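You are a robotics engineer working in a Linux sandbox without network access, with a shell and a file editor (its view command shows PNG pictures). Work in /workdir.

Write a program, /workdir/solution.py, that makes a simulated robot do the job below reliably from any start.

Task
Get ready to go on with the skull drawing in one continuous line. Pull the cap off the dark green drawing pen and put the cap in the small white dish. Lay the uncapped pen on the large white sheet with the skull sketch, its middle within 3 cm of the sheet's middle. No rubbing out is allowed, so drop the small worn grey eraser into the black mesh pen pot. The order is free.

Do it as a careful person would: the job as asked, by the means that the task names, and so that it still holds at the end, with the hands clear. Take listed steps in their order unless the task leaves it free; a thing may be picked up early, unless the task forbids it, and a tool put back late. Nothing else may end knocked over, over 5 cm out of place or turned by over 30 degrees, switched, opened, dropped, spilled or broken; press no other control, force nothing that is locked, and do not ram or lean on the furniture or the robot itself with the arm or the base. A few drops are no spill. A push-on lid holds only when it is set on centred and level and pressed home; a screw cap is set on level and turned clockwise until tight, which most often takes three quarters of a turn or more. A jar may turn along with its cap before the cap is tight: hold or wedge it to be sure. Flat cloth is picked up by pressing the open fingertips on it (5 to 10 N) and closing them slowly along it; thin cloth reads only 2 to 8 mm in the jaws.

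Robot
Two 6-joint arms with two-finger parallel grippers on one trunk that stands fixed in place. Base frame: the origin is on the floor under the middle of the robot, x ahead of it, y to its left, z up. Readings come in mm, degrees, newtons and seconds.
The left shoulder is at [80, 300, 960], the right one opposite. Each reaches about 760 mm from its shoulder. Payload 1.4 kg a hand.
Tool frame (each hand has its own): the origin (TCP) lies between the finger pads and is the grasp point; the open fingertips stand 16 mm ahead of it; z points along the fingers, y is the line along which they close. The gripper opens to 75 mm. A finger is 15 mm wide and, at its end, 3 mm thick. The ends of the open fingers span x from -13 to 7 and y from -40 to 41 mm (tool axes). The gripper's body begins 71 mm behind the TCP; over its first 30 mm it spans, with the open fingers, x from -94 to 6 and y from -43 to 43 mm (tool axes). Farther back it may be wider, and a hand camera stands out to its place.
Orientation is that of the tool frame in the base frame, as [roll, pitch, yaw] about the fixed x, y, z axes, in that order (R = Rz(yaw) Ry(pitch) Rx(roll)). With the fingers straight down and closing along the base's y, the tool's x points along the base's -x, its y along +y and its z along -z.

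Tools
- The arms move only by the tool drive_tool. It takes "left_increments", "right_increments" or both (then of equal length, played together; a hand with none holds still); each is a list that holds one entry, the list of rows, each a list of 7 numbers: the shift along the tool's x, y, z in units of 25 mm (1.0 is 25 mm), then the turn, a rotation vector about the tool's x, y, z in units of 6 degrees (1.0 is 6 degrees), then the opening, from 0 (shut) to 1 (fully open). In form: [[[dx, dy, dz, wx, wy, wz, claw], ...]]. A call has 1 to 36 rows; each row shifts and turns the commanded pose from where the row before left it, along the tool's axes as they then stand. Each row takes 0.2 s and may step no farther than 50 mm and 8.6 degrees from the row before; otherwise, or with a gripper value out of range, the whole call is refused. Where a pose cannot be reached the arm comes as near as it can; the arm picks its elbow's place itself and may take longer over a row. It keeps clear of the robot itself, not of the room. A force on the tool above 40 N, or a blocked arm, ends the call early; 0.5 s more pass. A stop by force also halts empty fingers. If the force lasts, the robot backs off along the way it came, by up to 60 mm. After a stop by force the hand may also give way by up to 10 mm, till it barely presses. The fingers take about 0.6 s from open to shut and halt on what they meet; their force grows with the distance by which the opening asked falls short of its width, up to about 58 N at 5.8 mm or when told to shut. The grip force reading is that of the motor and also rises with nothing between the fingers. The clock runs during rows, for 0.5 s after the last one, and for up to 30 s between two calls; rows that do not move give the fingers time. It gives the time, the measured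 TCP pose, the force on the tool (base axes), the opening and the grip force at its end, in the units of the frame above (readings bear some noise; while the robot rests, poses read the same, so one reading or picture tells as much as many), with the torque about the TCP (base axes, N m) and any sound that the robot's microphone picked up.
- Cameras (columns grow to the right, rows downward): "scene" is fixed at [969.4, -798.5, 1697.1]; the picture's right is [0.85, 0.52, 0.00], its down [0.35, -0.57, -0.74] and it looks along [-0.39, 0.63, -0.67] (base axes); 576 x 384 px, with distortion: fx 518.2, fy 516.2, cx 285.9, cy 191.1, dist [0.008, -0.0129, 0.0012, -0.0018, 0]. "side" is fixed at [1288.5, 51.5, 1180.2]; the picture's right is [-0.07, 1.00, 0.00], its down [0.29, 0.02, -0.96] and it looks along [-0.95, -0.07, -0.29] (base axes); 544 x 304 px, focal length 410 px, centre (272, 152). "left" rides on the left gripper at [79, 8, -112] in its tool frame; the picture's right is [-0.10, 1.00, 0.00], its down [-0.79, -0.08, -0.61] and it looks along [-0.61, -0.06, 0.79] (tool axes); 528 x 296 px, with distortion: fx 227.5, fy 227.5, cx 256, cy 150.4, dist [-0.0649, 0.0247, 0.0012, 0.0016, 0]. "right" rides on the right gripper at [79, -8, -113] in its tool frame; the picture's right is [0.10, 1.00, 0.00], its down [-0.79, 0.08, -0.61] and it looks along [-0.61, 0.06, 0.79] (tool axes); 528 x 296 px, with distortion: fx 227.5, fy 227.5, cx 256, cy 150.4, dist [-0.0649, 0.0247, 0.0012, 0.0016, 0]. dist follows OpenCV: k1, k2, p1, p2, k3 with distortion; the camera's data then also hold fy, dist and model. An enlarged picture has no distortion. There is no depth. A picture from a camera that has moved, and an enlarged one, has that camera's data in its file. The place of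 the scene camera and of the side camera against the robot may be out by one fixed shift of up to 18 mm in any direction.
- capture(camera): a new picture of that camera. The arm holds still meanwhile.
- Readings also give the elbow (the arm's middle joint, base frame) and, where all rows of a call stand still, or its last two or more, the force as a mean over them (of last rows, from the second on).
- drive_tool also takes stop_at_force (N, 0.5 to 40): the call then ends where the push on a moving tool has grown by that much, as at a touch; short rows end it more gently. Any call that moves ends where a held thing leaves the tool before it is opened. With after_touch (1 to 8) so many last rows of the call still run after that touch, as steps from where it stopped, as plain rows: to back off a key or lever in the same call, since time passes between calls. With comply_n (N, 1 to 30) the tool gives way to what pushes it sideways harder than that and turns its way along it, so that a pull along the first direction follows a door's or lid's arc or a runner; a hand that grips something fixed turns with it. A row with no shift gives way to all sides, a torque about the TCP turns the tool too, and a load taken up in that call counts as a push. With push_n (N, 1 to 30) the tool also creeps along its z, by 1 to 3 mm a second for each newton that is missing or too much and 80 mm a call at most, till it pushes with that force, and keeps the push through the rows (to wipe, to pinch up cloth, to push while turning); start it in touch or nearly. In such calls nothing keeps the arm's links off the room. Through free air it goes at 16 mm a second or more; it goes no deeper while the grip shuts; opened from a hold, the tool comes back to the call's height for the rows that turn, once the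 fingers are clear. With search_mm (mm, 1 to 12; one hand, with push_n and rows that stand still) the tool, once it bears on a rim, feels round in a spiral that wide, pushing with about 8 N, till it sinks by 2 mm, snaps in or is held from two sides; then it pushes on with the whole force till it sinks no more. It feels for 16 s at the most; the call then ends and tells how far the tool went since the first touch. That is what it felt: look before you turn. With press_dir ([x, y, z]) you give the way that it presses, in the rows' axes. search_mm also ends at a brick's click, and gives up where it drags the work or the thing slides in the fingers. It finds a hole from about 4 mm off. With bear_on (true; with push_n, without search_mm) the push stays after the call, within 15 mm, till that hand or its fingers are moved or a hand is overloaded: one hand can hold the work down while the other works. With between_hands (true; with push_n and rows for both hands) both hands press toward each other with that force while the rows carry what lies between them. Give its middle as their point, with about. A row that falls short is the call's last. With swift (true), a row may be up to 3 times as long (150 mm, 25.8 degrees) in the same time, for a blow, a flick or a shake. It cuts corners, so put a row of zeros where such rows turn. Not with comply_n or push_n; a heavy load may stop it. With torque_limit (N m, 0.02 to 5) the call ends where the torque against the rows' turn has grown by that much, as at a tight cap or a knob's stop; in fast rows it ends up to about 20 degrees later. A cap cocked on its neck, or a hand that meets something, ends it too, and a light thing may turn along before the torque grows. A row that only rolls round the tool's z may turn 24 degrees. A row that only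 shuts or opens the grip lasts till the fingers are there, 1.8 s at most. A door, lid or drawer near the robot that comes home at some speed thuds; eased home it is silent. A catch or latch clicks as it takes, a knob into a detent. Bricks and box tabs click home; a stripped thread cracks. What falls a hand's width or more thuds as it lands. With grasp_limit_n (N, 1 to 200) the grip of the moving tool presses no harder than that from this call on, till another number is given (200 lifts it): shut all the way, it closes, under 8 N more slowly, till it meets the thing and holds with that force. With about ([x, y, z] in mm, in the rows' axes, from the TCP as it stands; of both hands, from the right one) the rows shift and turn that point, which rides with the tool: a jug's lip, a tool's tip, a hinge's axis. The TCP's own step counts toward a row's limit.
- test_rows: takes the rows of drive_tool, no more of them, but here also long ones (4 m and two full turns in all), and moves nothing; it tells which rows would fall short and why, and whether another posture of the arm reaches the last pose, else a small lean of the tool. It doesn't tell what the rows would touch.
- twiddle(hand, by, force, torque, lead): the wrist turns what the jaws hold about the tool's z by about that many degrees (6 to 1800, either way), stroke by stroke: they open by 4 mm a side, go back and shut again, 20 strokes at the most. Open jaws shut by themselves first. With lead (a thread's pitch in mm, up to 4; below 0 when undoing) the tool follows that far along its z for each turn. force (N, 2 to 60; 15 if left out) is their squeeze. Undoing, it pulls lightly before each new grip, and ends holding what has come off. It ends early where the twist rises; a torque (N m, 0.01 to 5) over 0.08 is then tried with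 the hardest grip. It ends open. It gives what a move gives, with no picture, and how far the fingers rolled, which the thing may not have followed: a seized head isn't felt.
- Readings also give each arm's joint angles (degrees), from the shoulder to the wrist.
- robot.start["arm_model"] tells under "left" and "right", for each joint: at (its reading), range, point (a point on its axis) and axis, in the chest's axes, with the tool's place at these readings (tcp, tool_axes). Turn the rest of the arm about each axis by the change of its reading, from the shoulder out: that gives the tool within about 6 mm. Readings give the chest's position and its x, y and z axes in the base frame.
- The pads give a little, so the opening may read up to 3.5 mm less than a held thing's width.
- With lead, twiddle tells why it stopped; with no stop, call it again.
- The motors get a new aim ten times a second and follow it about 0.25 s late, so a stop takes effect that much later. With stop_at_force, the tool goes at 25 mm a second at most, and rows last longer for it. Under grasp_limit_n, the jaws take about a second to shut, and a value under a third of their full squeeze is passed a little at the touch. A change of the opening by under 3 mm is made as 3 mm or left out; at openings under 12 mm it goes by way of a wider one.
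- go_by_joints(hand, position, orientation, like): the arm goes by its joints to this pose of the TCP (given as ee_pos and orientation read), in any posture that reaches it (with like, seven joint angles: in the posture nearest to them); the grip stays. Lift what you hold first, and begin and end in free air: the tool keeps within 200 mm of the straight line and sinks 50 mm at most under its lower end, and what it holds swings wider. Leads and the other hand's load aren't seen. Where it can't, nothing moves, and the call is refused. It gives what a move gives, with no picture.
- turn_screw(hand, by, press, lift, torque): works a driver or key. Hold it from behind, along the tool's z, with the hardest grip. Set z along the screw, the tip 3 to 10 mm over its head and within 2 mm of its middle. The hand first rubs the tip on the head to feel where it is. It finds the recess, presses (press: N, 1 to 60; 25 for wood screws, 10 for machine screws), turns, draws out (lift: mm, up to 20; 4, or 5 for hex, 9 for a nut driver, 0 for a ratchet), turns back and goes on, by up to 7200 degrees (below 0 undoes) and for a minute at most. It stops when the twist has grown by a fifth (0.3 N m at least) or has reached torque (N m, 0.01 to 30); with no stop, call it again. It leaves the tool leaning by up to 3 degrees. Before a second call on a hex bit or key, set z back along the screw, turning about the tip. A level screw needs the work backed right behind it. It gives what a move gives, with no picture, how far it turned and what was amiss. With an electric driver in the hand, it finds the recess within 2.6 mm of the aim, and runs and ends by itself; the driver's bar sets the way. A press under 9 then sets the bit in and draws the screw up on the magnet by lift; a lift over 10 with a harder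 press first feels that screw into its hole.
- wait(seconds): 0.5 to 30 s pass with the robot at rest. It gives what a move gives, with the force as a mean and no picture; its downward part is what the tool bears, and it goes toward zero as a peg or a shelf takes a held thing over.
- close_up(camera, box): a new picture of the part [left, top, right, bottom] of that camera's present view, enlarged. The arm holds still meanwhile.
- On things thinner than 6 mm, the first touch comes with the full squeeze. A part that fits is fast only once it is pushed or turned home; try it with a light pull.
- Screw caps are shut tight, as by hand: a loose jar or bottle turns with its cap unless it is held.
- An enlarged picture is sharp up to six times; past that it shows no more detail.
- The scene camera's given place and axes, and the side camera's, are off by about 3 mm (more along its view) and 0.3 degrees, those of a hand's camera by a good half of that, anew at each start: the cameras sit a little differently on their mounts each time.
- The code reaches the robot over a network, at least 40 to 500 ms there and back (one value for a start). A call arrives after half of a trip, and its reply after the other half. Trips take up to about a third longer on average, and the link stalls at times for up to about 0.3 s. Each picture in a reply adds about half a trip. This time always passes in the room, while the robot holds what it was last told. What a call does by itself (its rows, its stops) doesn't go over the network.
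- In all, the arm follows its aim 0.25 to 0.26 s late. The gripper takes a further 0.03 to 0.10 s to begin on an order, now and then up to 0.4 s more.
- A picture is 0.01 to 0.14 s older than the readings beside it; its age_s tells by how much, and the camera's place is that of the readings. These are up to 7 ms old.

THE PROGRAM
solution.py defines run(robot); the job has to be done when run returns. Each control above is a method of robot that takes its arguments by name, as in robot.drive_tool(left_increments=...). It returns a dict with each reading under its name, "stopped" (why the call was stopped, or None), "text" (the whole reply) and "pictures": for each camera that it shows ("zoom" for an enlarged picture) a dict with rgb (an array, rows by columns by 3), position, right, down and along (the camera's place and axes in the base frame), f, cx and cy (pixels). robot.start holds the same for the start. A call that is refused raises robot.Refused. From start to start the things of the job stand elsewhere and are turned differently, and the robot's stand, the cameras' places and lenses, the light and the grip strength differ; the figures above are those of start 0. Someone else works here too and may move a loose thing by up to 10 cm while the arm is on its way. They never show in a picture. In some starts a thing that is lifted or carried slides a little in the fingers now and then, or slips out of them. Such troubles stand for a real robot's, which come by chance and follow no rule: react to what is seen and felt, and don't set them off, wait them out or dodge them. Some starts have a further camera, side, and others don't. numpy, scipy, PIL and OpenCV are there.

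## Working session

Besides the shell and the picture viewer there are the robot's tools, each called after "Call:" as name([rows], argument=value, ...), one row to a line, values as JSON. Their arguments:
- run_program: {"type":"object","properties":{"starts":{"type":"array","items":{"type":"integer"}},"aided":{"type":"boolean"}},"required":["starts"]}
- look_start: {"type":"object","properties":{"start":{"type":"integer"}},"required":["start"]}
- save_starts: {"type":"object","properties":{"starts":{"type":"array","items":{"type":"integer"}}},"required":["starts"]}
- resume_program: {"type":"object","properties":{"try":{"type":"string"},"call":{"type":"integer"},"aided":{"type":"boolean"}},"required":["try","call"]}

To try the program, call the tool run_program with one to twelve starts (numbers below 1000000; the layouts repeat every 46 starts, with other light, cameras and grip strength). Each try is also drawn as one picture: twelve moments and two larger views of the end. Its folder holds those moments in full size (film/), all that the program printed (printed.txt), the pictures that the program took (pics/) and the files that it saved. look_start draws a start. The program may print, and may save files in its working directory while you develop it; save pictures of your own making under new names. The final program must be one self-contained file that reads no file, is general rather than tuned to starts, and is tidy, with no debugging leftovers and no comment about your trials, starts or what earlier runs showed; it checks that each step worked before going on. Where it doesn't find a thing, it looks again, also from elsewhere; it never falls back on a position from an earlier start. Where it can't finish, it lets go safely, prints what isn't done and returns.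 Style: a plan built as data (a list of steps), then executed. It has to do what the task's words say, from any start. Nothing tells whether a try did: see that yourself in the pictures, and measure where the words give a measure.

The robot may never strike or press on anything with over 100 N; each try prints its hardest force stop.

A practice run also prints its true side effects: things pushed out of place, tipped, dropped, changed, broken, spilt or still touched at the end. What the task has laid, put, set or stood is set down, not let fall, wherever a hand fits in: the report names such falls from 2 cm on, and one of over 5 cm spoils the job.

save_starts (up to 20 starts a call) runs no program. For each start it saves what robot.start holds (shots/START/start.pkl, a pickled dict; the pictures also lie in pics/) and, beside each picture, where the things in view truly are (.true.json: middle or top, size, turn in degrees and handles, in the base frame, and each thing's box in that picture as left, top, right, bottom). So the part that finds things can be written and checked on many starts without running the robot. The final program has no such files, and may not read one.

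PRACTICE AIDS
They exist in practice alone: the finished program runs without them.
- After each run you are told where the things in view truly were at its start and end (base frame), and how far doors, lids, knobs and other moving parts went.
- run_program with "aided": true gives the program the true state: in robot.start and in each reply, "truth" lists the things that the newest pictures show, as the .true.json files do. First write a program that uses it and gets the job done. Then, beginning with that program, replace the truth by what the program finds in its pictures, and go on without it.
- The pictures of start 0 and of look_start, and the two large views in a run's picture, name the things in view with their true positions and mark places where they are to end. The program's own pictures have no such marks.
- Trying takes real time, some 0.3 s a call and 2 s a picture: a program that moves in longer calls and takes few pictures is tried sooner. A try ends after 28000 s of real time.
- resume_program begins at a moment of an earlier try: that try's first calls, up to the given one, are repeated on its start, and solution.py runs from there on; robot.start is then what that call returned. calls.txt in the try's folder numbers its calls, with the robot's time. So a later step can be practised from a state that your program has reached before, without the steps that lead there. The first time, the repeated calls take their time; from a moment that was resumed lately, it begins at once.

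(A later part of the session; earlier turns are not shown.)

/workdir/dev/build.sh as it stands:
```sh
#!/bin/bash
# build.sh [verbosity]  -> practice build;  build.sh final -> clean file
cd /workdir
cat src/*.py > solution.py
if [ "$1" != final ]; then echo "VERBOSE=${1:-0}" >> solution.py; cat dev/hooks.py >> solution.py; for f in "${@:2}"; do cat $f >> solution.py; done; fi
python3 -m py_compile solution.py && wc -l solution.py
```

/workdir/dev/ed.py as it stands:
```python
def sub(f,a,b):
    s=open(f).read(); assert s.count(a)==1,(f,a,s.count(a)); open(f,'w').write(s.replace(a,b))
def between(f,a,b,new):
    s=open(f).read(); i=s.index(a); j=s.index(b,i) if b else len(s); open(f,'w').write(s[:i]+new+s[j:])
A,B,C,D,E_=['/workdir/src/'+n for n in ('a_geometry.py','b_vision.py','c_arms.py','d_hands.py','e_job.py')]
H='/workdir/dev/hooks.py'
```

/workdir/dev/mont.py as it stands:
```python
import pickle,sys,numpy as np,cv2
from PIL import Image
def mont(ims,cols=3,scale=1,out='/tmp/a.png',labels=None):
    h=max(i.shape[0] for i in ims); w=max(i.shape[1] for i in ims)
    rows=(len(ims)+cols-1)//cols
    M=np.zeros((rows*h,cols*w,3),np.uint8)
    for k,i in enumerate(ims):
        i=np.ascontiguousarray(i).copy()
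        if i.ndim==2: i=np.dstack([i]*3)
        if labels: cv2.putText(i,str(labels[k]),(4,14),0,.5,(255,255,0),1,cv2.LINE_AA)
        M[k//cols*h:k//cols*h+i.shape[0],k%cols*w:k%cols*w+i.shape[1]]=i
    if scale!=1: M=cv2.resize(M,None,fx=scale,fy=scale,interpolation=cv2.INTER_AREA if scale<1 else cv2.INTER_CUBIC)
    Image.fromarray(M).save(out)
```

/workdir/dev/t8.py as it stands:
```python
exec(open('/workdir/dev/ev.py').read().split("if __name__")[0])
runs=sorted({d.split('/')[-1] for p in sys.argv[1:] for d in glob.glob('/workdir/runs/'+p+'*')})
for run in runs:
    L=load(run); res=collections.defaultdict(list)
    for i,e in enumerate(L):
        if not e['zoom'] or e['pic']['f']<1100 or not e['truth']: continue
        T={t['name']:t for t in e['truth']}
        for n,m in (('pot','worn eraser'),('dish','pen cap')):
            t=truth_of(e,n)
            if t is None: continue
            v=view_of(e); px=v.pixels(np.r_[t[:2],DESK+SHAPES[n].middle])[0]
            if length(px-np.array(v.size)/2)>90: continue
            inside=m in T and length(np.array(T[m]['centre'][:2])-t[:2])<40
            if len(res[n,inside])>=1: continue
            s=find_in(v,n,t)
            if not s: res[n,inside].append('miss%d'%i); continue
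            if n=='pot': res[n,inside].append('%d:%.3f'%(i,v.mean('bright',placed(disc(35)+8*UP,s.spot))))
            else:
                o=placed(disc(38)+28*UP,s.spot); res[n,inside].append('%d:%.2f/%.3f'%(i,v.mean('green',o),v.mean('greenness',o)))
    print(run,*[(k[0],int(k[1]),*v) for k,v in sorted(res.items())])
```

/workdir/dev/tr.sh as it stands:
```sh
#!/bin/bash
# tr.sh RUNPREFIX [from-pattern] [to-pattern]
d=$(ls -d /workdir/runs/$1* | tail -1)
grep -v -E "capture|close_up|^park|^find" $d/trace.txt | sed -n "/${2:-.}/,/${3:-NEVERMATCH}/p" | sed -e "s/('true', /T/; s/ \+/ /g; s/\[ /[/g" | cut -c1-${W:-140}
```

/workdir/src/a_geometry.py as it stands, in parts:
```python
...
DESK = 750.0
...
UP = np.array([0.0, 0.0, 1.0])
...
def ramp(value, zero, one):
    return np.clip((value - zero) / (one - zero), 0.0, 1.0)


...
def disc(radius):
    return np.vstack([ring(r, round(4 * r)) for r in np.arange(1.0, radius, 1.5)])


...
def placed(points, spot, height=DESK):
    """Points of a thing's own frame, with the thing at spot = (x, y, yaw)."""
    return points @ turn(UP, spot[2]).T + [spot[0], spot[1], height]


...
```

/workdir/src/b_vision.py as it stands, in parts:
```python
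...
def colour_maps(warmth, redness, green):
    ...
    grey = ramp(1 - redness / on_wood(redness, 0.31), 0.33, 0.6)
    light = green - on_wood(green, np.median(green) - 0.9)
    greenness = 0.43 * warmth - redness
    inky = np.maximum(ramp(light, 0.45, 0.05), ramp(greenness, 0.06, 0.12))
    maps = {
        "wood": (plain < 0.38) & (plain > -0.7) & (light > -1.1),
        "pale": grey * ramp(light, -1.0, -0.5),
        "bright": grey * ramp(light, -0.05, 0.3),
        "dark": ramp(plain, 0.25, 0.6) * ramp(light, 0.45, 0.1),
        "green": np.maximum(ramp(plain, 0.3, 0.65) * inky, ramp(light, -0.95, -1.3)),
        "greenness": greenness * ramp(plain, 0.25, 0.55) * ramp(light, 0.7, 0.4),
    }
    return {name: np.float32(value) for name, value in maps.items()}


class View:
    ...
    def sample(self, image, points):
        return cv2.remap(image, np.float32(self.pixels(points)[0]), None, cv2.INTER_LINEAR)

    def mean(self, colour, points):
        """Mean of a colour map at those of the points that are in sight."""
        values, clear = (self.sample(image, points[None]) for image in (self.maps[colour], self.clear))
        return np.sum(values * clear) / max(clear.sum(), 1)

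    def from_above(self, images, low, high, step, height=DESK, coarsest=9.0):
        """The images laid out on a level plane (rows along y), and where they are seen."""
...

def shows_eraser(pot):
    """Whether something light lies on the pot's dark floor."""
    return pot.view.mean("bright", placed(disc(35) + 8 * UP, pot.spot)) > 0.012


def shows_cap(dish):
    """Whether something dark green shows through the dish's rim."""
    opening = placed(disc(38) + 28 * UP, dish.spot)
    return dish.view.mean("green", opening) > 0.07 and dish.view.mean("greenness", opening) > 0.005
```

View /tmp/a.png

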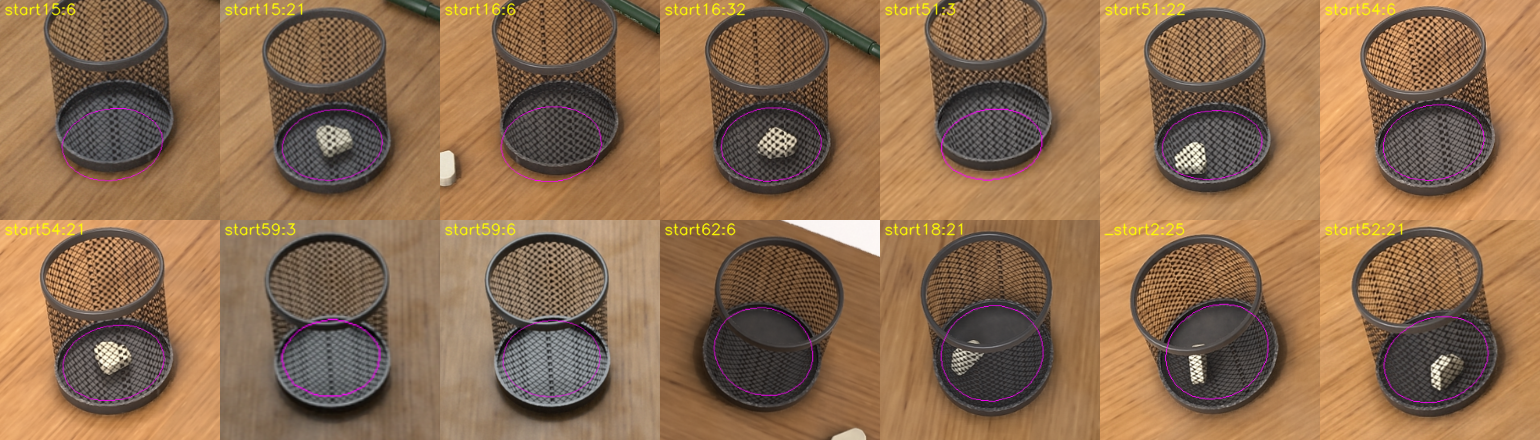

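```bash
cd /workdir && cat > /tmp/e2.py <<'EOF'
exec(open('/workdir/dev/ed.py').read())
sub(B,'"dark": ramp(plain, 0.25, 0.6) * ramp(light, 0.45, 0.1),','"dark": ramp(plain, 0.25, 0.6) * ramp(light, 0.6, 0.25),')
between(B,"def shows_eraser","def shows_cap",'''def brightest_patch(pot):
    """By how much the lightest patch of the pot's floor stands out from the rest of it."""
    view, middle = pot.view, pot.spot[:2]
    (light,), seen = view.from_above([np.exp(view.tone)], middle - 40, middle + 41, 1.0, DESK + 8)
    apart = np.hypot(*np.mgrid[-40:41, -40:41])[:len(light), :len(light.T)]
    light = cv2.GaussianBlur(light, (0, 0), 3)
    return np.log(light[(apart < 29) & (seen > 0)].max(initial=1) / np.median(light[apart < 29]))


''')
EOF
python3 /tmp/e2.py && sed -i "s/res\[n,inside\].append('%d:%.3f'%(i,v.mean('bright',placed(disc(35)+8\*UP,s.spot))))/res[n,inside].append('%d:%.2f(%.2f)'%(i,brightest_patch(s),s.match))/; s/for n,m in (('pot','worn eraser'),('dish','pen cap'))/for n,m in (('pot','worn eraser'),)/; s/>=1: continue/>=2: continue/" dev/t8.py && OMP_NUM_THREADS=1 timeout 500 python3 dev/t8.py 013 014 015 012 011 | tr -d "',"; cat dev/t6.py
```

```text
011_start1 (pot 0 6:0.16(0.71)) (pot 1 23:0.94(0.79) 33:0.93(0.78))
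011_start3 (pot 0 6:0.15(0.75)) (pot 1 19:1.00(0.75) 41:1.00(0.77))
"""the finder on every saved start picture; prints only what is weak or wrong"""
import sys,time,pickle,os; sys.path.insert(0,'/workdir/dev')
from mont import mont; from geo import truth0
exec(open('/workdir/src/a_geometry.py').read()+open('/workdir/src/b_vision.py').read())
cv2.setNumThreads(1); os.chdir('/workdir')
np.set_printoptions(suppress=True,linewidth=170,precision=1)
N={'capped pen':'drawing pen','eraser':'worn eraser','dish':'mixing dish','pot':'pen pot','sheet':'drawing sheet'}
if os.environ.get('ONLY'): N={k:v for k,v in N.items() if k in os.environ['ONLY'].split(',')}
ids=sorted(map(int,os.listdir('shots'))); part=int(sys.argv[1]) if len(sys.argv)>1 else None
M=collections.defaultdict(list)
for i in ids if part is None else ids[part::2]:
    S=pickle.load(open(f'shots/{i}/start.pkl','rb')); v=View(S['pictures']['scene']); T=truth0(i); bad=[]
    for n in N:
        s=find_in(v,n); t=np.r_[T[N[n]]['centre'][:2],-138 if 'pen' in n else -45]
        if s is None or length(s.spot[:2]-t[:2])>40:
            f=max((fit_outline(v,n,t+np.r_[d[:2],0]) for d in [np.zeros(3),*ring(14,6)]),key=lambda s:s.match)
            bad.append('%s %s (at truth %.2f/%.2f)'%(n,'MISSED' if s is None else 'WRONG %s %.2f'%(s.spot,s.match),f.match,f.seen))
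        else: M[n].append((round(float(s.match),2),i))
    if bad: print(i,*bad,flush=True)
for n in M: print(n,sorted(M[n])[:5])Traceback (most recent call last):
  File "/workdir/dev/t8.py", line 17, in <module>
    if n=='pot': res[n,inside].append('%d:%.2f(%.2f)'%(i,brightest_patch(s),s.match))
                                                         ~~~~~~~~~~~~~~~^^^
  File "<string>", line 518, in brightest_patch
ValueError: operands could not be broadcast together with shapes (81,81) (82,81) 
```

```bash
cd /workdir && cat > /tmp/e3.py <<'EOF'
exec(open('/workdir/dev/ed.py').read())
between(B,"def brightest_patch","def shows_cap",'''def floor_contrast(pot):
    """How many times lighter than the rest of the pot's floor its lightest patch is."""
    patches = placed(disc(28)[:, None] + disc(6) + 8 * UP, pot.spot)
    light = pot.view.sample(np.exp(pot.view.tone) * pot.view.clear, patches).mean(1)
    return light.max() / max(np.percentile(light, 60), 1)


''')
EOF
python3 /tmp/e3.py && sed -i "s/brightest_patch/floor_contrast/" dev/t8.py && OMP_NUM_THREADS=1 timeout 500 python3 dev/t8.py 013 014 015 012 011 | tr -d "',"
```

```text
011_start1 (pot 0 6:1.13(0.71)) (pot 1 23:2.57(0.79) 33:2.61(0.78))
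011_start3 (pot 0 6:1.14(0.75)) (pot 1 19:2.62(0.75) 41:2.62(0.77))
011_start4 (pot 0 6:1.24(0.76)) (pot 1 19:2.59(0.78) 28:2.58(0.78))
011_start5 (pot 0 6:1.07(0.68)) (pot 1 20:2.34(0.78) 42:2.37(0.78))
011_start6 (pot 0 6:1.32(0.78)) (pot 1 19:2.29(0.79) 43:2.30(0.79))
011_start7 (pot 0 6:1.16(0.77)) (pot 1 19:2.15(0.82) 43:2.12(0.82))
011_start8 (pot 0 6:1.09(0.77)) (pot 1 20:2.58(0.75) 52:2.59(0.75))
011_start9 (pot 0 6:1.21(0.73)) (pot 1 20:3.01(0.76) 43:3.01(0.76))
012_start10 (pot 0 6:1.11(0.72)) (pot 1 21:3.03(0.72) 45:3.04(0.72))
012_start11 (pot 0 6:1.09(0.73)) (pot 1 32:2.21(0.78) 56:2.20(0.78))
012_start12 (pot 0 6:1.15(0.75))
012_start13 (pot 0 6:1.07(0.69)) (pot 1 21:2.40(0.68) 46:2.47(0.69))
012_start14 (pot 0 6:1.10(0.77))
012_start15 (pot 0 6:1.08(0.67)) (pot 1 21:2.01(0.71) 45:2.00(0.71))
012_start16 (pot 0 6:1.11(0.63)) (pot 1 32:2.18(0.64) 69:2.20(0.71))
012_start8 (pot 0 6:1.09(0.77)) (pot 1 21:2.76(0.74) 45:2.77(0.73))
013_start0 (pot 0 3:1.25(0.80) 6:1.27(0.79)) (pot 1 22:2.51(0.78) 46:2.52(0.79))
013_start11 (pot 0 6:1.09(0.73)) (pot 1 27:2.39(0.77) 51:2.41(0.77))
013_start14 (pot 0 6:1.09(0.77)) (pot 1 21:3.04(0.74) 45:3.07(0.75))
013_start16 (pot 0 6:1.11(0.63)) (pot 1 22:2.38(0.64) 46:2.39(0.71))
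013_start17 (pot 0 6:1.09(0.76)) (pot 1 21:2.18(0.80) 46:2.16(0.81))
013_start18 (pot 0 6:1.15(0.75)) (pot 1 21:1.97(0.80) 45:2.02(0.81))
013_start19 (pot 0 6:1.24(0.76)) (pot 1 23:2.55(0.79) 47:2.52(0.78))
013_start2 (pot 0 6:1.17(0.75)) (pot 1 25:2.15(0.81) 49:2.14(0.81))
014_start46 (pot 0 6:1.28(0.75)) (pot 1 22:2.80(0.76) 46:2.85(0.77))
014_start47 (pot 0 6:1.10(0.72)) (pot 1 22:2.66(0.70) 47:2.65(0.70))
014_start48 (pot 0 6:1.11(0.75)) (pot 1 21:2.75(0.75) 45:2.77(0.75))
014_start49 (pot 0 6:1.17(0.73)) (pot 1 21:2.91(0.75) 45:2.93(0.78))
014_start50 (pot 0 6:1.08(0.69)) (pot 1 22:2.67(0.67) 46:2.67(0.71))
014_start51 (pot 0 3:1.09(0.72) 6:1.09(0.73)) (pot 1 22:2.16(0.72) 46:2.16(0.72))
014_start52 (pot 0 6:1.12(0.76)) (pot 1 21:2.48(0.78) 45:2.45(0.78))
014_start53 (pot 0 6:1.09(0.65)) (pot 1 27:2.84(0.75) 51:2.77(0.75))
014_start54 (pot 0 6:1.09(0.73)) (pot 1 21:2.23(0.72) 45:2.22(0.71))
014_start55 (pot 0 6:1.34(0.76)) (pot 1 21:2.65(0.75) 45:2.60(0.78))
014_start56 (pot 0 6:1.14(0.74)) (pot 1 22:2.90(0.78) 46:2.89(0.79))
014_start57 (pot 0 6:1.25(0.75)) (pot 1 21:2.36(0.78) 45:2.39(0.78))
015_start58 (pot 0 6:1.08(0.74)) (pot 1 16:2.89(0.76) 44:2.91(0.77))
015_start59 (pot 0 3:1.08(0.73) 6:1.11(0.54))
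015_start60 (pot 0 6:1.07(0.72) 29:1.05(0.77))
015_start61 (pot 0 6:1.08(0.73) 16:1.07(0.77))
015_start62 (pot 0 6:1.24(0.74) 16:1.24(0.79))
015_start63 (pot 0 6:1.09(0.79) 22:1.10(0.82)) (pot 1 52:3.29(0.78) 80:3.33(0.78))
```

```bash
cd /workdir && ONLY=pot OMP_NUM_THREADS=1 timeout 500 python3 dev/t6.py
```

```text
pot [(0.58, 101), (0.6, 16), (0.61, 50), (0.63, 51), (0.63, 59)]
```

```bash
cd /workdir && cat > /tmp/e4.py <<'EOF'
exec(open('/workdir/dev/ed.py').read())
between(B,"def floor_contrast","def shows_cap",'''def shows_eraser(pot):
    """Whether a patch of the pot's floor is much lighter than the rest of it."""
    view, patches = pot.view, placed(disc(28)[:, None] + disc(6) + 8 * UP, pot.spot)
    light, clear = (view.sample(image, patches).mean(1) for image in (np.exp(view.tone), view.clear))
    light = light[clear > 0.9]
    return light.size > 0 and light.max() > 1.6 * np.median(light)


''')
EOF
python3 /tmp/e4.py && ./dev/build.sh
```

```text
1536 solution.py
```

Call:
run_program(starts=[59,60,62,146,101,65], aided=true)

```text
start 59: the program ran to its end; ended at 137 s after 120 calls; force stops 0; side effects: none; picture: runs/021_start59/film.png
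truly, at the start (base frame, mm): drawing pen middle [411.0, 12.0, 756.0], turned 133.0 degrees; mixing dish middle [278.0, 77.0, 765.0], turned 91.0 degrees; drawing sheet middle [639.0, 209.0, 750.0], its own corners [[390.0, 250.0, 750.0], [679.0, -42.0, 758.0], [890.0, 169.0, 754.0], [593.0, 465.0, 754.0]], 100% lying open; worn eraser middle [509.0, -256.0, 754.0], turned 175.0 degrees; pen pot middle [640.0, -121.0, 799.0], turned 2.0 degrees; blank sheet middle [441.0, 527.0, 750.0], its own corners [[262.0, 500.0, 750.0], [407.0, 349.0, 753.0], [620.0, 555.0, 757.0], [475.0, 706.0, 750.0]], 100% lying open; brown wrapping paper middle [297.0, 514.0, 752.0], its own corners [[133.0, 507.0, 750.0], [330.0, 389.0, 752.0], [475.0, 516.0, 753.0], [217.0, 689.0, 756.0]], 100% lying open; buff packing paper middle [318.0, 542.0, 752.0], its own corners [[117.0, 575.0, 756.0], [341.0, 357.0, 760.0], [509.0, 515.0, 761.0], [286.0, 745.0, 756.0]], 100% lying open; pen cap middle [367.0, -27.0, 756.0], turned 133.0 degrees; white pastel pencil middle [640.0, 547.0, 754.0], turned -52.0 degrees; model skull middle [782.0, 496.0, 826.0], turned -5.0 degrees
truly, at the end (base frame, mm): drawing pen middle [627.0, 221.0, 756.0], turned -138.0 degrees; mixing dish middle [278.0, 78.0, 765.0], turned 89.0 degrees; drawing sheet middle [637.0, 208.0, 750.0], its own corners [[388.0, 247.0, 750.0], [679.0, -43.0, 758.0], [889.0, 169.0, 754.0], [590.0, 464.0, 754.0]], 100% lying open; worn eraser middle [658.0, -99.0, 764.0], turned 142.0 degrees; pen pot middle [640.0, -121.0, 799.0], turned 2.0 degrees; brown wrapping paper middle [297.0, 514.0, 752.0], its own corners [[133.0, 507.0, 750.0], [330.0, 389.0, 752.0], [475.0, 516.0, 753.0], [217.0, 689.0, 756.0]], 100% lying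 open; buff packing paper middle [318.0, 542.0, 752.0], its own corners [[117.0, 575.0, 756.0], [341.0, 357.0, 760.0], [509.0, 515.0, 761.0], [286.0, 745.0, 756.0]], 100% lying open; blank sheet middle [441.0, 527.0, 750.0], its own corners [[262.0, 500.0, 750.0], [407.0, 349.0, 753.0], [620.0, 555.0, 757.0], [475.0, 706.0, 750.0]], 100% lying open; white pastel pencil middle [640.0, 547.0, 754.0], turned -52.0 degrees
truly, parts that move: turntable plate turns from 0 (shut) to 360 (open) degrees: -0 at the start, -0 to -0 on the way, -0 at the end
The job is done.
calls 120 pics 52 cpu 12

start 60: the program ran to its end; ended at 200 s after 147 calls; force stops 0; side effects: none; picture: runs/021_start60/film.png
truly, at the start (base frame, mm): drawing pen middle [376.0, 48.0, 756.0], turned 133.0 degrees; mixing dish middle [262.0, 223.0, 765.0], turned -142.0 degrees; drawing sheet middle [603.0, 245.0, 750.0], its own corners [[354.0, 285.0, 750.0], [643.0, -7.0, 758.0], [854.0, 204.0, 754.0], [557.0, 501.0, 754.0]], 100% lying open; worn eraser middle [546.0, -6.0, 754.0], turned 44.0 degrees; pen pot middle [617.0, -101.0, 799.0], turned 8.0 degrees; blank sheet middle [406.0, 563.0, 750.0], its own corners [[226.0, 535.0, 750.0], [372.0, 384.0, 753.0], [585.0, 591.0, 757.0], [440.0, 741.0, 750.0]], 100% lying open; brown wrapping paper middle [262.0, 550.0, 752.0], its own corners [[98.0, 543.0, 750.0], [294.0, 424.0, 752.0], [439.0, 551.0, 753.0], [181.0, 724.0, 756.0]], 100% lying open; pen cap middle [332.0, 9.0, 756.0], turned 133.0 degrees; buff packing paper middle [283.0, 578.0, 752.0], its own corners [[81.0, 611.0, 756.0], [306.0, 392.0, 760.0], [474.0, 550.0, 761.0], [251.0, 780.0, 756.0]], 100% lying open; white pastel pencil middle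 [605.0, 582.0, 754.0], turned -52.0 degrees; ink bottle cap middle [809.0, 341.0, 803.0], turned -25.0 degrees; ink bottle middle [809.0, 341.0, 778.0], turned -25.0 degrees; model skull middle [747.0, 531.0, 826.0], turned -5.0 degrees
truly, at the end (base frame, mm): drawing pen middle [602.0, 246.0, 756.0], turned -150.0 degrees; mixing dish middle [262.0, 223.0, 765.0], turned -142.0 degrees; drawing sheet middle [600.0, 244.0, 750.0], its own corners [[351.0, 282.0, 750.0], [642.0, -7.0, 758.0], [851.0, 205.0, 754.0], [552.0, 499.0, 754.0]], 100% lying open; worn eraser middle [637.0, -108.0, 758.0], turned 22.0 degrees; pen pot middle [615.0, -102.0, 799.0], turned 9.0 degrees; brown wrapping paper middle [262.0, 550.0, 752.0], its own corners [[98.0, 543.0, 750.0], [294.0, 424.0, 752.0], [439.0, 551.0, 753.0], [181.0, 724.0, 756.0]], 100% lying open; buff packing paper middle [283.0, 578.0, 752.0], its own corners [[81.0, 611.0, 756.0], [306.0, 392.0, 760.0], [474.0, 550.0, 761.0], [251.0, 780.0, 756.0]], 100% lying open; blank sheet middle [406.0, 563.0, 750.0], its own corners [[226.0, 535.0, 750.0], [372.0, 384.0, 753.0], [585.0, 591.0, 757.0], [440.0, 741.0, 750.0]], 100% lying open; pen cap middle [265.0, 225.0, 763.0], turned 179.0 degrees; white pastel pencil middle [605.0, 582.0, 754.0], turned -52.0 degrees; turntable plate middle [559.0, 799.0, 788.0], turned to -0.0 degrees (shut 0.0, open 360.0)
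truly, parts that move: turntable plate turns from 0 (shut) to 360 (open) degrees: -0 at the start, -0 to -0 on the way, -0 at the end
!! call 40 take the eraser is no longer where it was
The job is done.
calls 147 pics 71 cpu 15

start 62: the program ran to its end; ended at 144 s after 114 calls; force stops 0; side effects: none; picture: runs/021_start62/film.png
truly, at the start (base frame, mm): drawing pen middle [411.0, 12.0, 756.0], turned 133.0 degrees; mixing dish middle [247.0, 253.0, 765.0], turned -150.0 degrees; drawing sheet middle [639.0, 209.0, 750.0], its own corners [[390.0, 250.0, 750.0], [679.0, -42.0, 758.0], [890.0, 169.0, 754.0], [593.0, 465.0, 754.0]], 100% lying open; worn eraser middle [553.0, -134.0, 754.0], turned -45.0 degrees; pen pot middle [527.0, -53.0, 799.0], turned 54.0 degrees; blank sheet middle [441.0, 527.0, 750.0], its own corners [[262.0, 500.0, 750.0], [407.0, 349.0, 753.0], [620.0, 555.0, 757.0], [475.0, 706.0, 750.0]], 100% lying open; brown wrapping paper middle [297.0, 514.0, 752.0], its own corners [[133.0, 507.0, 750.0], [330.0, 389.0, 752.0], [475.0, 516.0, 753.0], [217.0, 689.0, 756.0]], 100% lying open; buff packing paper middle [318.0, 542.0, 752.0], its own corners [[117.0, 575.0, 756.0], [341.0, 357.0, 760.0], [509.0, 515.0, 761.0], [286.0, 745.0, 756.0]], 100% lying open; pen cap middle [367.0, -27.0, 756.0], turned 133.0 degrees; white pastel pencil middle [640.0, 547.0, 754.0], turned -52.0 degrees; model skull middle [782.0, 496.0, 826.0], turned -5.0 degrees
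truly, at the end (base frame, mm): drawing pen middle [639.0, 205.0, 756.0], turned -130.0 degrees; mixing dish middle [247.0, 253.0, 765.0], turned -150.0 degrees; drawing sheet middle [638.0, 209.0, 750.0], its own corners [[388.0, 248.0, 750.0], [680.0, -42.0, 758.0], [889.0, 171.0, 754.0], [589.0, 465.0, 754.0]], 100% lying open; worn eraser middle [595.0, -89.0, 754.0], turned -38.0 degrees; pen pot middle [527.0, -53.0, 799.0], turned 54.0 degrees; brown wrapping paper middle [297.0, 514.0, 752.0], its own corners [[133.0, 507.0, 750.0], [330.0, 389.0, 752.0], [475.0, 516.0, 753.0], [217.0, 689.0, 756.0]], 100% lying open; buff packing paper middle [318.0, 542.0, 752.0], its own corners [[117.0, 575.0, 756.0], [341.0, 357.0, 760.0], [509.0, 515.0, 761.0], [286.0, 745.0, 756.0]], 100% lying open; blank sheet middle [441.0, 527.0, 750.0], its own corners [[262.0, 500.0, 750.0], [407.0, 349.0, 753.0], [620.0, 555.0, 757.0], [475.0, 706.0, 750.0]], 100% lying open; pen cap middle [247.0, 251.0, 763.0], turned 180.0 degrees; white pastel pencil middle [640.0, 547.0, 754.0], turned -52.0 degrees; turntable plate middle [594.0, 764.0, 788.0], turned to -0.0 degrees (shut 0.0, open 360.0)
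truly, parts that move: turntable plate turns from 0 (shut) to 360 (open) degrees: -0 at the start, -0 to -0 on the way, -0 at the end
!! call 20 take the eraser is no longer where it was
!! call 24 take the hand can't get there
!! call 27 take the hand can't get there
!! call 30 take the hand can't get there
!! call 33 take the hand can't get there
!! call 36 take the hand can't get there
Not done: drop the eraser into the pot (it does not look done).
calls 114 pics 52 cpu 11

start 146: the program ran to its end; ended at 163 s after 152 calls; force stops 0; side effects: none; picture: runs/021_start146/film.png
truly, at the start (base frame, mm): drawing pen middle [411.0, 12.0, 756.0], turned 133.0 degrees; mixing dish middle [383.0, 109.0, 765.0], turned 75.0 degrees; drawing sheet middle [639.0, 209.0, 750.0], its own corners [[390.0, 250.0, 750.0], [679.0, -42.0, 758.0], [890.0, 169.0, 754.0], [593.0, 465.0, 754.0]], 100% lying open; worn eraser middle [649.0, -129.0, 754.0], turned 151.0 degrees; pen pot middle [675.0, -228.0, 799.0], turned 142.0 degrees; blank sheet middle [441.0, 527.0, 750.0], its own corners [[262.0, 500.0, 750.0], [407.0, 349.0, 753.0], [620.0, 555.0, 757.0], [475.0, 706.0, 750.0]], 100% lying open; brown wrapping paper middle [297.0, 514.0, 752.0], its own corners [[133.0, 507.0, 750.0], [330.0, 389.0, 752.0], [475.0, 516.0, 753.0], [217.0, 689.0, 756.0]], 100% lying open; buff packing paper middle [318.0, 542.0, 752.0], its own corners [[117.0, 575.0, 756.0], [341.0, 357.0, 760.0], [509.0, 515.0, 761.0], [286.0, 745.0, 756.0]], 100% lying open; pen cap middle [367.0, -27.0, 756.0], turned 133.0 degrees; white pastel pencil middle [640.0, 547.0, 754.0], turned -52.0 degrees; model skull middle [782.0, 496.0, 826.0], turned -5.0 degrees
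truly, at the end (base frame, mm): drawing pen middle [640.0, 209.0, 756.0], turned -130.0 degrees; mixing dish middle [383.0, 108.0, 765.0], turned 74.0 degrees; drawing sheet middle [641.0, 214.0, 750.0], its own corners [[393.0, 257.0, 750.0], [679.0, -37.0, 758.0], [892.0, 171.0, 754.0], [598.0, 471.0, 754.0]], 100% lying open; worn eraser middle [673.0, -224.0, 758.0], turned 139.0 degrees; pen pot middle [675.0, -228.0, 799.0], turned 142.0 degrees; brown wrapping paper middle [297.0, 514.0, 752.0], its own corners [[133.0, 507.0, 750.0], [330.0, 389.0, 752.0], [475.0, 516.0, 753.0], [217.0, 689.0, 756.0]], 100% lying open; buff packing paper middle [318.0, 542.0, 752.0], its own corners [[117.0, 575.0, 756.0], [341.0, 357.0, 760.0], [509.0, 515.0, 761.0], [286.0, 745.0, 756.0]], 100% lying open; blank sheet middle [441.0, 527.0, 750.0], its own corners [[262.0, 500.0, 750.0], [407.0, 349.0, 753.0], [620.0, 555.0, 757.0], [475.0, 706.0, 750.0]], 100% lying open; white pastel pencil middle [640.0, 547.0, 754.0], turned -52.0 degrees; pen cap middle [382.0, 107.0, 763.0], turned 176.0 degrees; turntable plate middle [594.0, 764.0, 788.0], turned to -0.0 degrees (shut 0.0, open 360.0)
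truly, parts that move: turntable plate turns from 0 (shut) to 360 (open) degrees: -0 at the start, -0 to -0 on the way, -0 at the end
The job is done.
calls 152 pics 72 cpu 16

start 101: the program ran to its end; ended at 192 s after 175 calls; force stops 0; side effects: none; picture: runs/021_start101/film.png
truly, at the start (base frame, mm): drawing pen middle [447.0, 48.0, 756.0], turned 133.0 degrees; mixing dish middle [403.0, 208.0, 765.0], turned -95.0 degrees; drawing sheet middle [674.0, 245.0, 750.0], its own corners [[425.0, 285.0, 750.0], [714.0, -7.0, 758.0], [925.0, 204.0, 754.0], [628.0, 501.0, 754.0]], 100% lying open; worn eraser middle [486.0, -9.0, 754.0], turned -54.0 degrees; pen pot middle [600.0, -9.0, 799.0], turned -26.0 degrees; brown wrapping paper middle [333.0, 550.0, 752.0], its own corners [[169.0, 543.0, 750.0], [365.0, 424.0, 752.0], [510.0, 551.0, 753.0], [252.0, 724.0, 756.0]], 100% lying open; blank sheet middle [477.0, 563.0, 750.0], its own corners [[297.0, 535.0, 750.0], [443.0, 384.0, 753.0], [656.0, 591.0, 757.0], [510.0, 741.0, 750.0]], 100% lying open; buff packing paper middle [354.0, 578.0, 752.0], its own corners [[152.0, 611.0, 756.0], [377.0, 392.0, 760.0], [545.0, 550.0, 761.0], [321.0, 780.0, 756.0]], 100% lying open; pen cap middle [402.0, 9.0, 756.0], turned 133.0 degrees; white pastel pencil middle [675.0, 582.0, 754.0], turned -52.0 degrees
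truly, at the end (base frame, mm): drawing pen middle [665.0, 249.0, 756.0], turned -109.0 degrees; mixing dish middle [403.0, 208.0, 765.0], turned -95.0 degrees; drawing sheet middle [676.0, 247.0, 750.0], its own corners [[427.0, 288.0, 750.0], [716.0, -5.0, 758.0], [927.0, 205.0, 754.0], [631.0, 503.0, 754.0]], 100% lying open; worn eraser middle [610.0, -8.0, 758.0], turned -63.0 degrees; pen pot middle [600.0, -9.0, 799.0], turned -26.0 degrees; brown wrapping paper middle [333.0, 550.0, 752.0], its own corners [[169.0, 543.0, 750.0], [365.0, 424.0, 752.0], [510.0, 551.0, 753.0], [252.0, 724.0, 756.0]], 100% lying open; buff packing paper middle [354.0, 578.0, 752.0], its own corners [[152.0, 611.0, 756.0], [377.0, 392.0, 760.0], [545.0, 550.0, 761.0], [321.0, 780.0, 756.0]], 100% lying open; blank sheet middle [477.0, 563.0, 750.0], its own corners [[297.0, 535.0, 750.0], [443.0, 384.0, 753.0], [656.0, 591.0, 757.0], [510.0, 741.0, 750.0]], 100% lying open; pen cap middle [405.0, 208.0, 763.0], turned 160.0 degrees; white pastel pencil middle [675.0, 582.0, 754.0], turned -52.0 degrees
!! call 83 pull_apart it slipped out of the fingers
The job is done.
calls 175 pics 64 cpu 15

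start 65: the program ran to its end; ended at 210 s after 163 calls; force stops 0; side effects: drawing was pushed out of place; picture: runs/021_start65/film.png
truly, at the start (base frame, mm): drawing pen middle [447.0, 48.0, 756.0], turned 133.0 degrees; mixing dish middle [258.0, 175.0, 765.0], turned -60.0 degrees; drawing sheet middle [674.0, 245.0, 750.0], its own corners [[425.0, 285.0, 750.0], [714.0, -7.0, 758.0], [925.0, 204.0, 754.0], [628.0, 501.0, 754.0]], 100% lying open; worn eraser middle [558.0, -25.0, 754.0], turned 98.0 degrees; pen pot middle [716.0, -182.0, 799.0], turned 163.0 degrees; brown wrapping paper middle [333.0, 550.0, 752.0], its own corners [[169.0, 543.0, 750.0], [365.0, 424.0, 752.0], [510.0, 551.0, 753.0], [252.0, 724.0, 756.0]], 100% lying open; blank sheet middle [477.0, 563.0, 750.0], its own corners [[297.0, 535.0, 750.0], [443.0, 384.0, 753.0], [656.0, 591.0, 757.0], [510.0, 741.0, 750.0]], 100% lying open; buff packing paper middle [354.0, 578.0, 752.0], its own corners [[152.0, 611.0, 756.0], [377.0, 392.0, 760.0], [545.0, 550.0, 761.0], [321.0, 780.0, 756.0]], 100% lying open; pen cap middle [402.0, 9.0, 756.0], turned 133.0 degrees; white pastel pencil middle [675.0, 582.0, 754.0], turned -52.0 degrees
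truly, at the end (base frame, mm): drawing pen middle [639.0, 130.0, 756.0], turned -109.0 degrees; mixing dish middle [258.0, 175.0, 765.0], turned -60.0 degrees; drawing sheet middle [636.0, 130.0, 750.0], its own corners [[388.0, 83.0, 750.0], [759.0, -92.0, 758.0], [886.0, 178.0, 754.0], [505.0, 355.0, 754.0]], 100% lying open; worn eraser middle [715.0, -185.0, 758.0], turned 152.0 degrees; pen pot middle [716.0, -182.0, 799.0], turned 163.0 degrees; brown wrapping paper middle [333.0, 550.0, 752.0], its own corners [[169.0, 543.0, 750.0], [365.0, 424.0, 752.0], [510.0, 551.0, 753.0], [252.0, 724.0, 756.0]], 100% lying open; buff packing paper middle [354.0, 578.0, 752.0], its own corners [[152.0, 611.0, 756.0], [377.0, 392.0, 760.0], [545.0, 550.0, 761.0], [321.0, 780.0, 756.0]], 100% lying open; blank sheet middle [477.0, 563.0, 750.0], its own corners [[297.0, 535.0, 750.0], [443.0, 384.0, 753.0], [656.0, 591.0, 757.0], [510.0, 741.0, 750.0]], 100% lying open; pen cap middle [264.0, 180.0, 763.0], turned -179.0 degrees; white pastel pencil middle [675.0, 582.0, 754.0], turned -52.0 degrees
!! call 94 deliver the left hand finds no surface where it should touch one
The job is done.
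calls 163 pics 66 cpu 15
```

```bash
cd /workdir && W=175 dev/tr.sh 021_start65 "deliver left sheet" "put the cap" | head -70
```

```text
deliver left sheet
 87 118.7 l n19 [651. 255.4 807.3] lean 37.8 roll 0.2 lag [-3.6 -0.6 -9.5] F [4.2, 0.7, 0.8] w 10.4 50.9 
 see sheet pic 33 [673.3 245.4 -45.8] 0.98/0.45 T[674.0, 245.0, 750.0])
 see dish pic 33 None T[258.0, 175.0, 765.0])
 see pot pic 33 [714. -182.9 0. ] 0.68/1.00 T[716.0, -182.0, 799.0])
 89 120.6 l n3 [645.8 254.7 780.2] lean 36.8 roll -0.3 lag [-2.4 -0.6 -8. ] F [-0.1, -0.4, 1.4] w 10.4 50.5 
 90 121.8 l n2 [651.3 254.5 775.1] lean 38.1 roll 0.1 lag [-6.7 -0.2 -17.3] F [-3.1, 1.7, 2.3] w 10.4 50.5 
 91 122.7 l n1 [655.1 254.6 774.9] lean 38.9 roll 0.4 lag [-10.7 -0.2 -21.9] F [-6.5, 0.2, 5.2] w 10.4 51.2 
 92 123.7 l n1 [658. 254.4 774.6] lean 39.7 roll 0.6 lag [-14. -0. -26.4] F [-5.5, 0.7, 5.7] w 10.4 51.6 
 93 124.7 l n1 [661.4 254.3 774.3] lean 40.4 roll 0.9 lag [-17.7 0.2 -31. ] F [-5.8, 1.5, 5.6] w 10.4 50.8 
 94 125.7 l n1 [664.4 253.9 774.7] lean 41.1 roll 1.1 lag [-21.1 0.6 -36.2] F [0.5, 0.4, 4.5] w 10.4 50.7 
!! call 94 deliver the left hand finds no surface where it should touch one
let_go
set_aside left
 95 129.0 l n12 [579.5 60.7 794.8] lean 36.0 roll -0.1 lag [1.3 -1.5 11.9] F [4.2, -1.7, -2.5] w 10.4 50.8 
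 cal l True [-5.1 -2.5 -7.1] s [-7.7 -1.5 -7.1]
 97 130.8 l n1 [579.6 57.3 786.5] lean 36.9 roll 0.1 lag [2.5 0.6 6.1] F [1.8, -0.7, 0.2] w 10.4 50.8 
 98 131.9 l n2 [585.5 56.2 781.6] lean 38.8 roll 0.8 lag [-2.5 3.8 -10.7] F [0.2, -1.4, 2.8] w 10.4 50.6 
 99 132.9 l n1 [584.5 58. 773.6] lean 38.4 roll 0.5 lag [-1.6 2.1 -7.8] F [0.6, -0.3, 1.6] w 10.4 50.9 
 100 133.9 l n1 [584.8 58.3 770. ] lean 38.5 roll 0.6 lag [-2. 1.8 -9.2] F [3.4, -2.5, 1.1] w 10.4 50.8 
 101 134.8 l n1 [586.9 57.3 768.6] lean 39.1 roll 0.7 lag [-4.2 2.9 -12.7] F [0.2, -0.5, 3.5] w 10.4 51.0 
 102 135.8 l n1 [586.9 57.3 769.1] lean 39.1 roll 0.7 lag [-3.9 2.7 -2.3] F [-1.0, 0.4, -0.1] w 10.4 50.4 
 103 137.4 l n4 [586.3 57.3 769.2] lean 39.1 roll 0.6 lag [-3.3 2.8 -2.4] F [4.8, -1.4, 0.3] w 22.6 0.0 
 104 138.9 l n4 [583.5 58.6 803.8] lean 38.1 roll 0.2 lag [2.9 -1.4 11.2] F [5.0, -1.4, -3.6] w 22.6 0.1 
 105 143.5 l n19 [302.2 479.9 949.4] lean 0.3 roll -0.3 lag [-2.2 0.2 0.6] F [7.7, 4.0, 1.5] w 22.6 0.0 
== check put the cap in the dish False
deliver left sheet
 143 190.5 l n5 [626.3 127.9 797.2] lean 37.6 roll 0.1 lag [1.7 1.3 0.4] F [7.7, -2.5, -0.8] w 10.4 39.2 
 see sheet pic 54 [637.6 129.6 -25.1] 0.97/0.71 T[637.0, 131.0, 750.0])
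 see dish pic 54 [262.1 177.6 0. ] 0.92/0.58 T[258.0, 175.0, 765.0])
 see pot pic 54 [716.1 -186.1 0. ] 0.68/1.00 T[716.0, -182.0, 799.0])
 145 192.2 l n2 [634.8 134.6 790.6] lean 39.2 roll 0.0 lag [-2.1 -1.3 -8.5] F [-7.1, 3.1, 2.4] w 10.4 39.2 
 146 193.2 l n1 [630.3 132.9 780.4] lean 37.9 roll -0.1 lag [-1.4 -2.1 -7.2] F [-6.2, 2.7, 2.3] w 10.4 38.6 
 147 194.4 l n2 [631.6 131.9 768.2] lean 38.1 roll -0.0 lag [-2. -2. -9.9] F [-10.7, 3.1, 2.8] w 10.4 38.6 
 148 195.3 l n1 [634.5 130.8 767.9] lean 38.8 roll 0.1 lag [-5. -0.9 -14.6] F [-3.3, 1.3, 3.0] w 10.4 39.7 
 see sheet pic 55 [637.6 129.6 -25.1] 0.97/0.72 T[638.0, 130.0, 750.0])
 150 197.0 l n2 [634.1 130.7 768.4] lean 38.6 roll 0.0 lag [-4.2 -0.9 -2.2] F [-1.9, 1.4, -0.2] w 10.4 39.0 
 151 199.1 l n4 [631.7 131.2 768.1] lean 37.8 roll 0.0 lag [-1.7 -1.5 -2.1] F [2.0, -0.6, 0.6] w 22.2 0.2 
 152 200.9 l n5 [627.4 132.8 810.1] lean 36.3 roll -0.0 lag [4.5 -1.6 12.4] F [-6.0, 2.2, -1.8] w 22.2 0.0 
 153 205.3 l n18 [300.8 480.9 947.6] lean 0.3 roll -0.1 lag [-0.8 -1. 2.5] F [2.6, 1.4, -0.2] w 22.2 0.0 
 see sheet pic 56 [636.9 128.2 -25.1] 0.97/0.89 T[636.0, 130.0, 750.0])
 see pen pic 56 [639.6 132. -18.6] 0.77/1.00 T[639.0, 130.0, 756.0])
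 see pen pic 57 [639.3 131.6 -19. ] 0.73/1.00 T[639.0, 130.0, 756.0])
== check lay the pen on the middle of the sheet True
 see dish pic 58 [261.2 174.7 0. ] 0.89/1.00 T[258.0, 175.0, 765.0])
 see dish pic 59 [261.2 174.7 0. ] 0.94/1.00 T[258.0, 175.0, 765.0])
== check put the cap in the dish True
```

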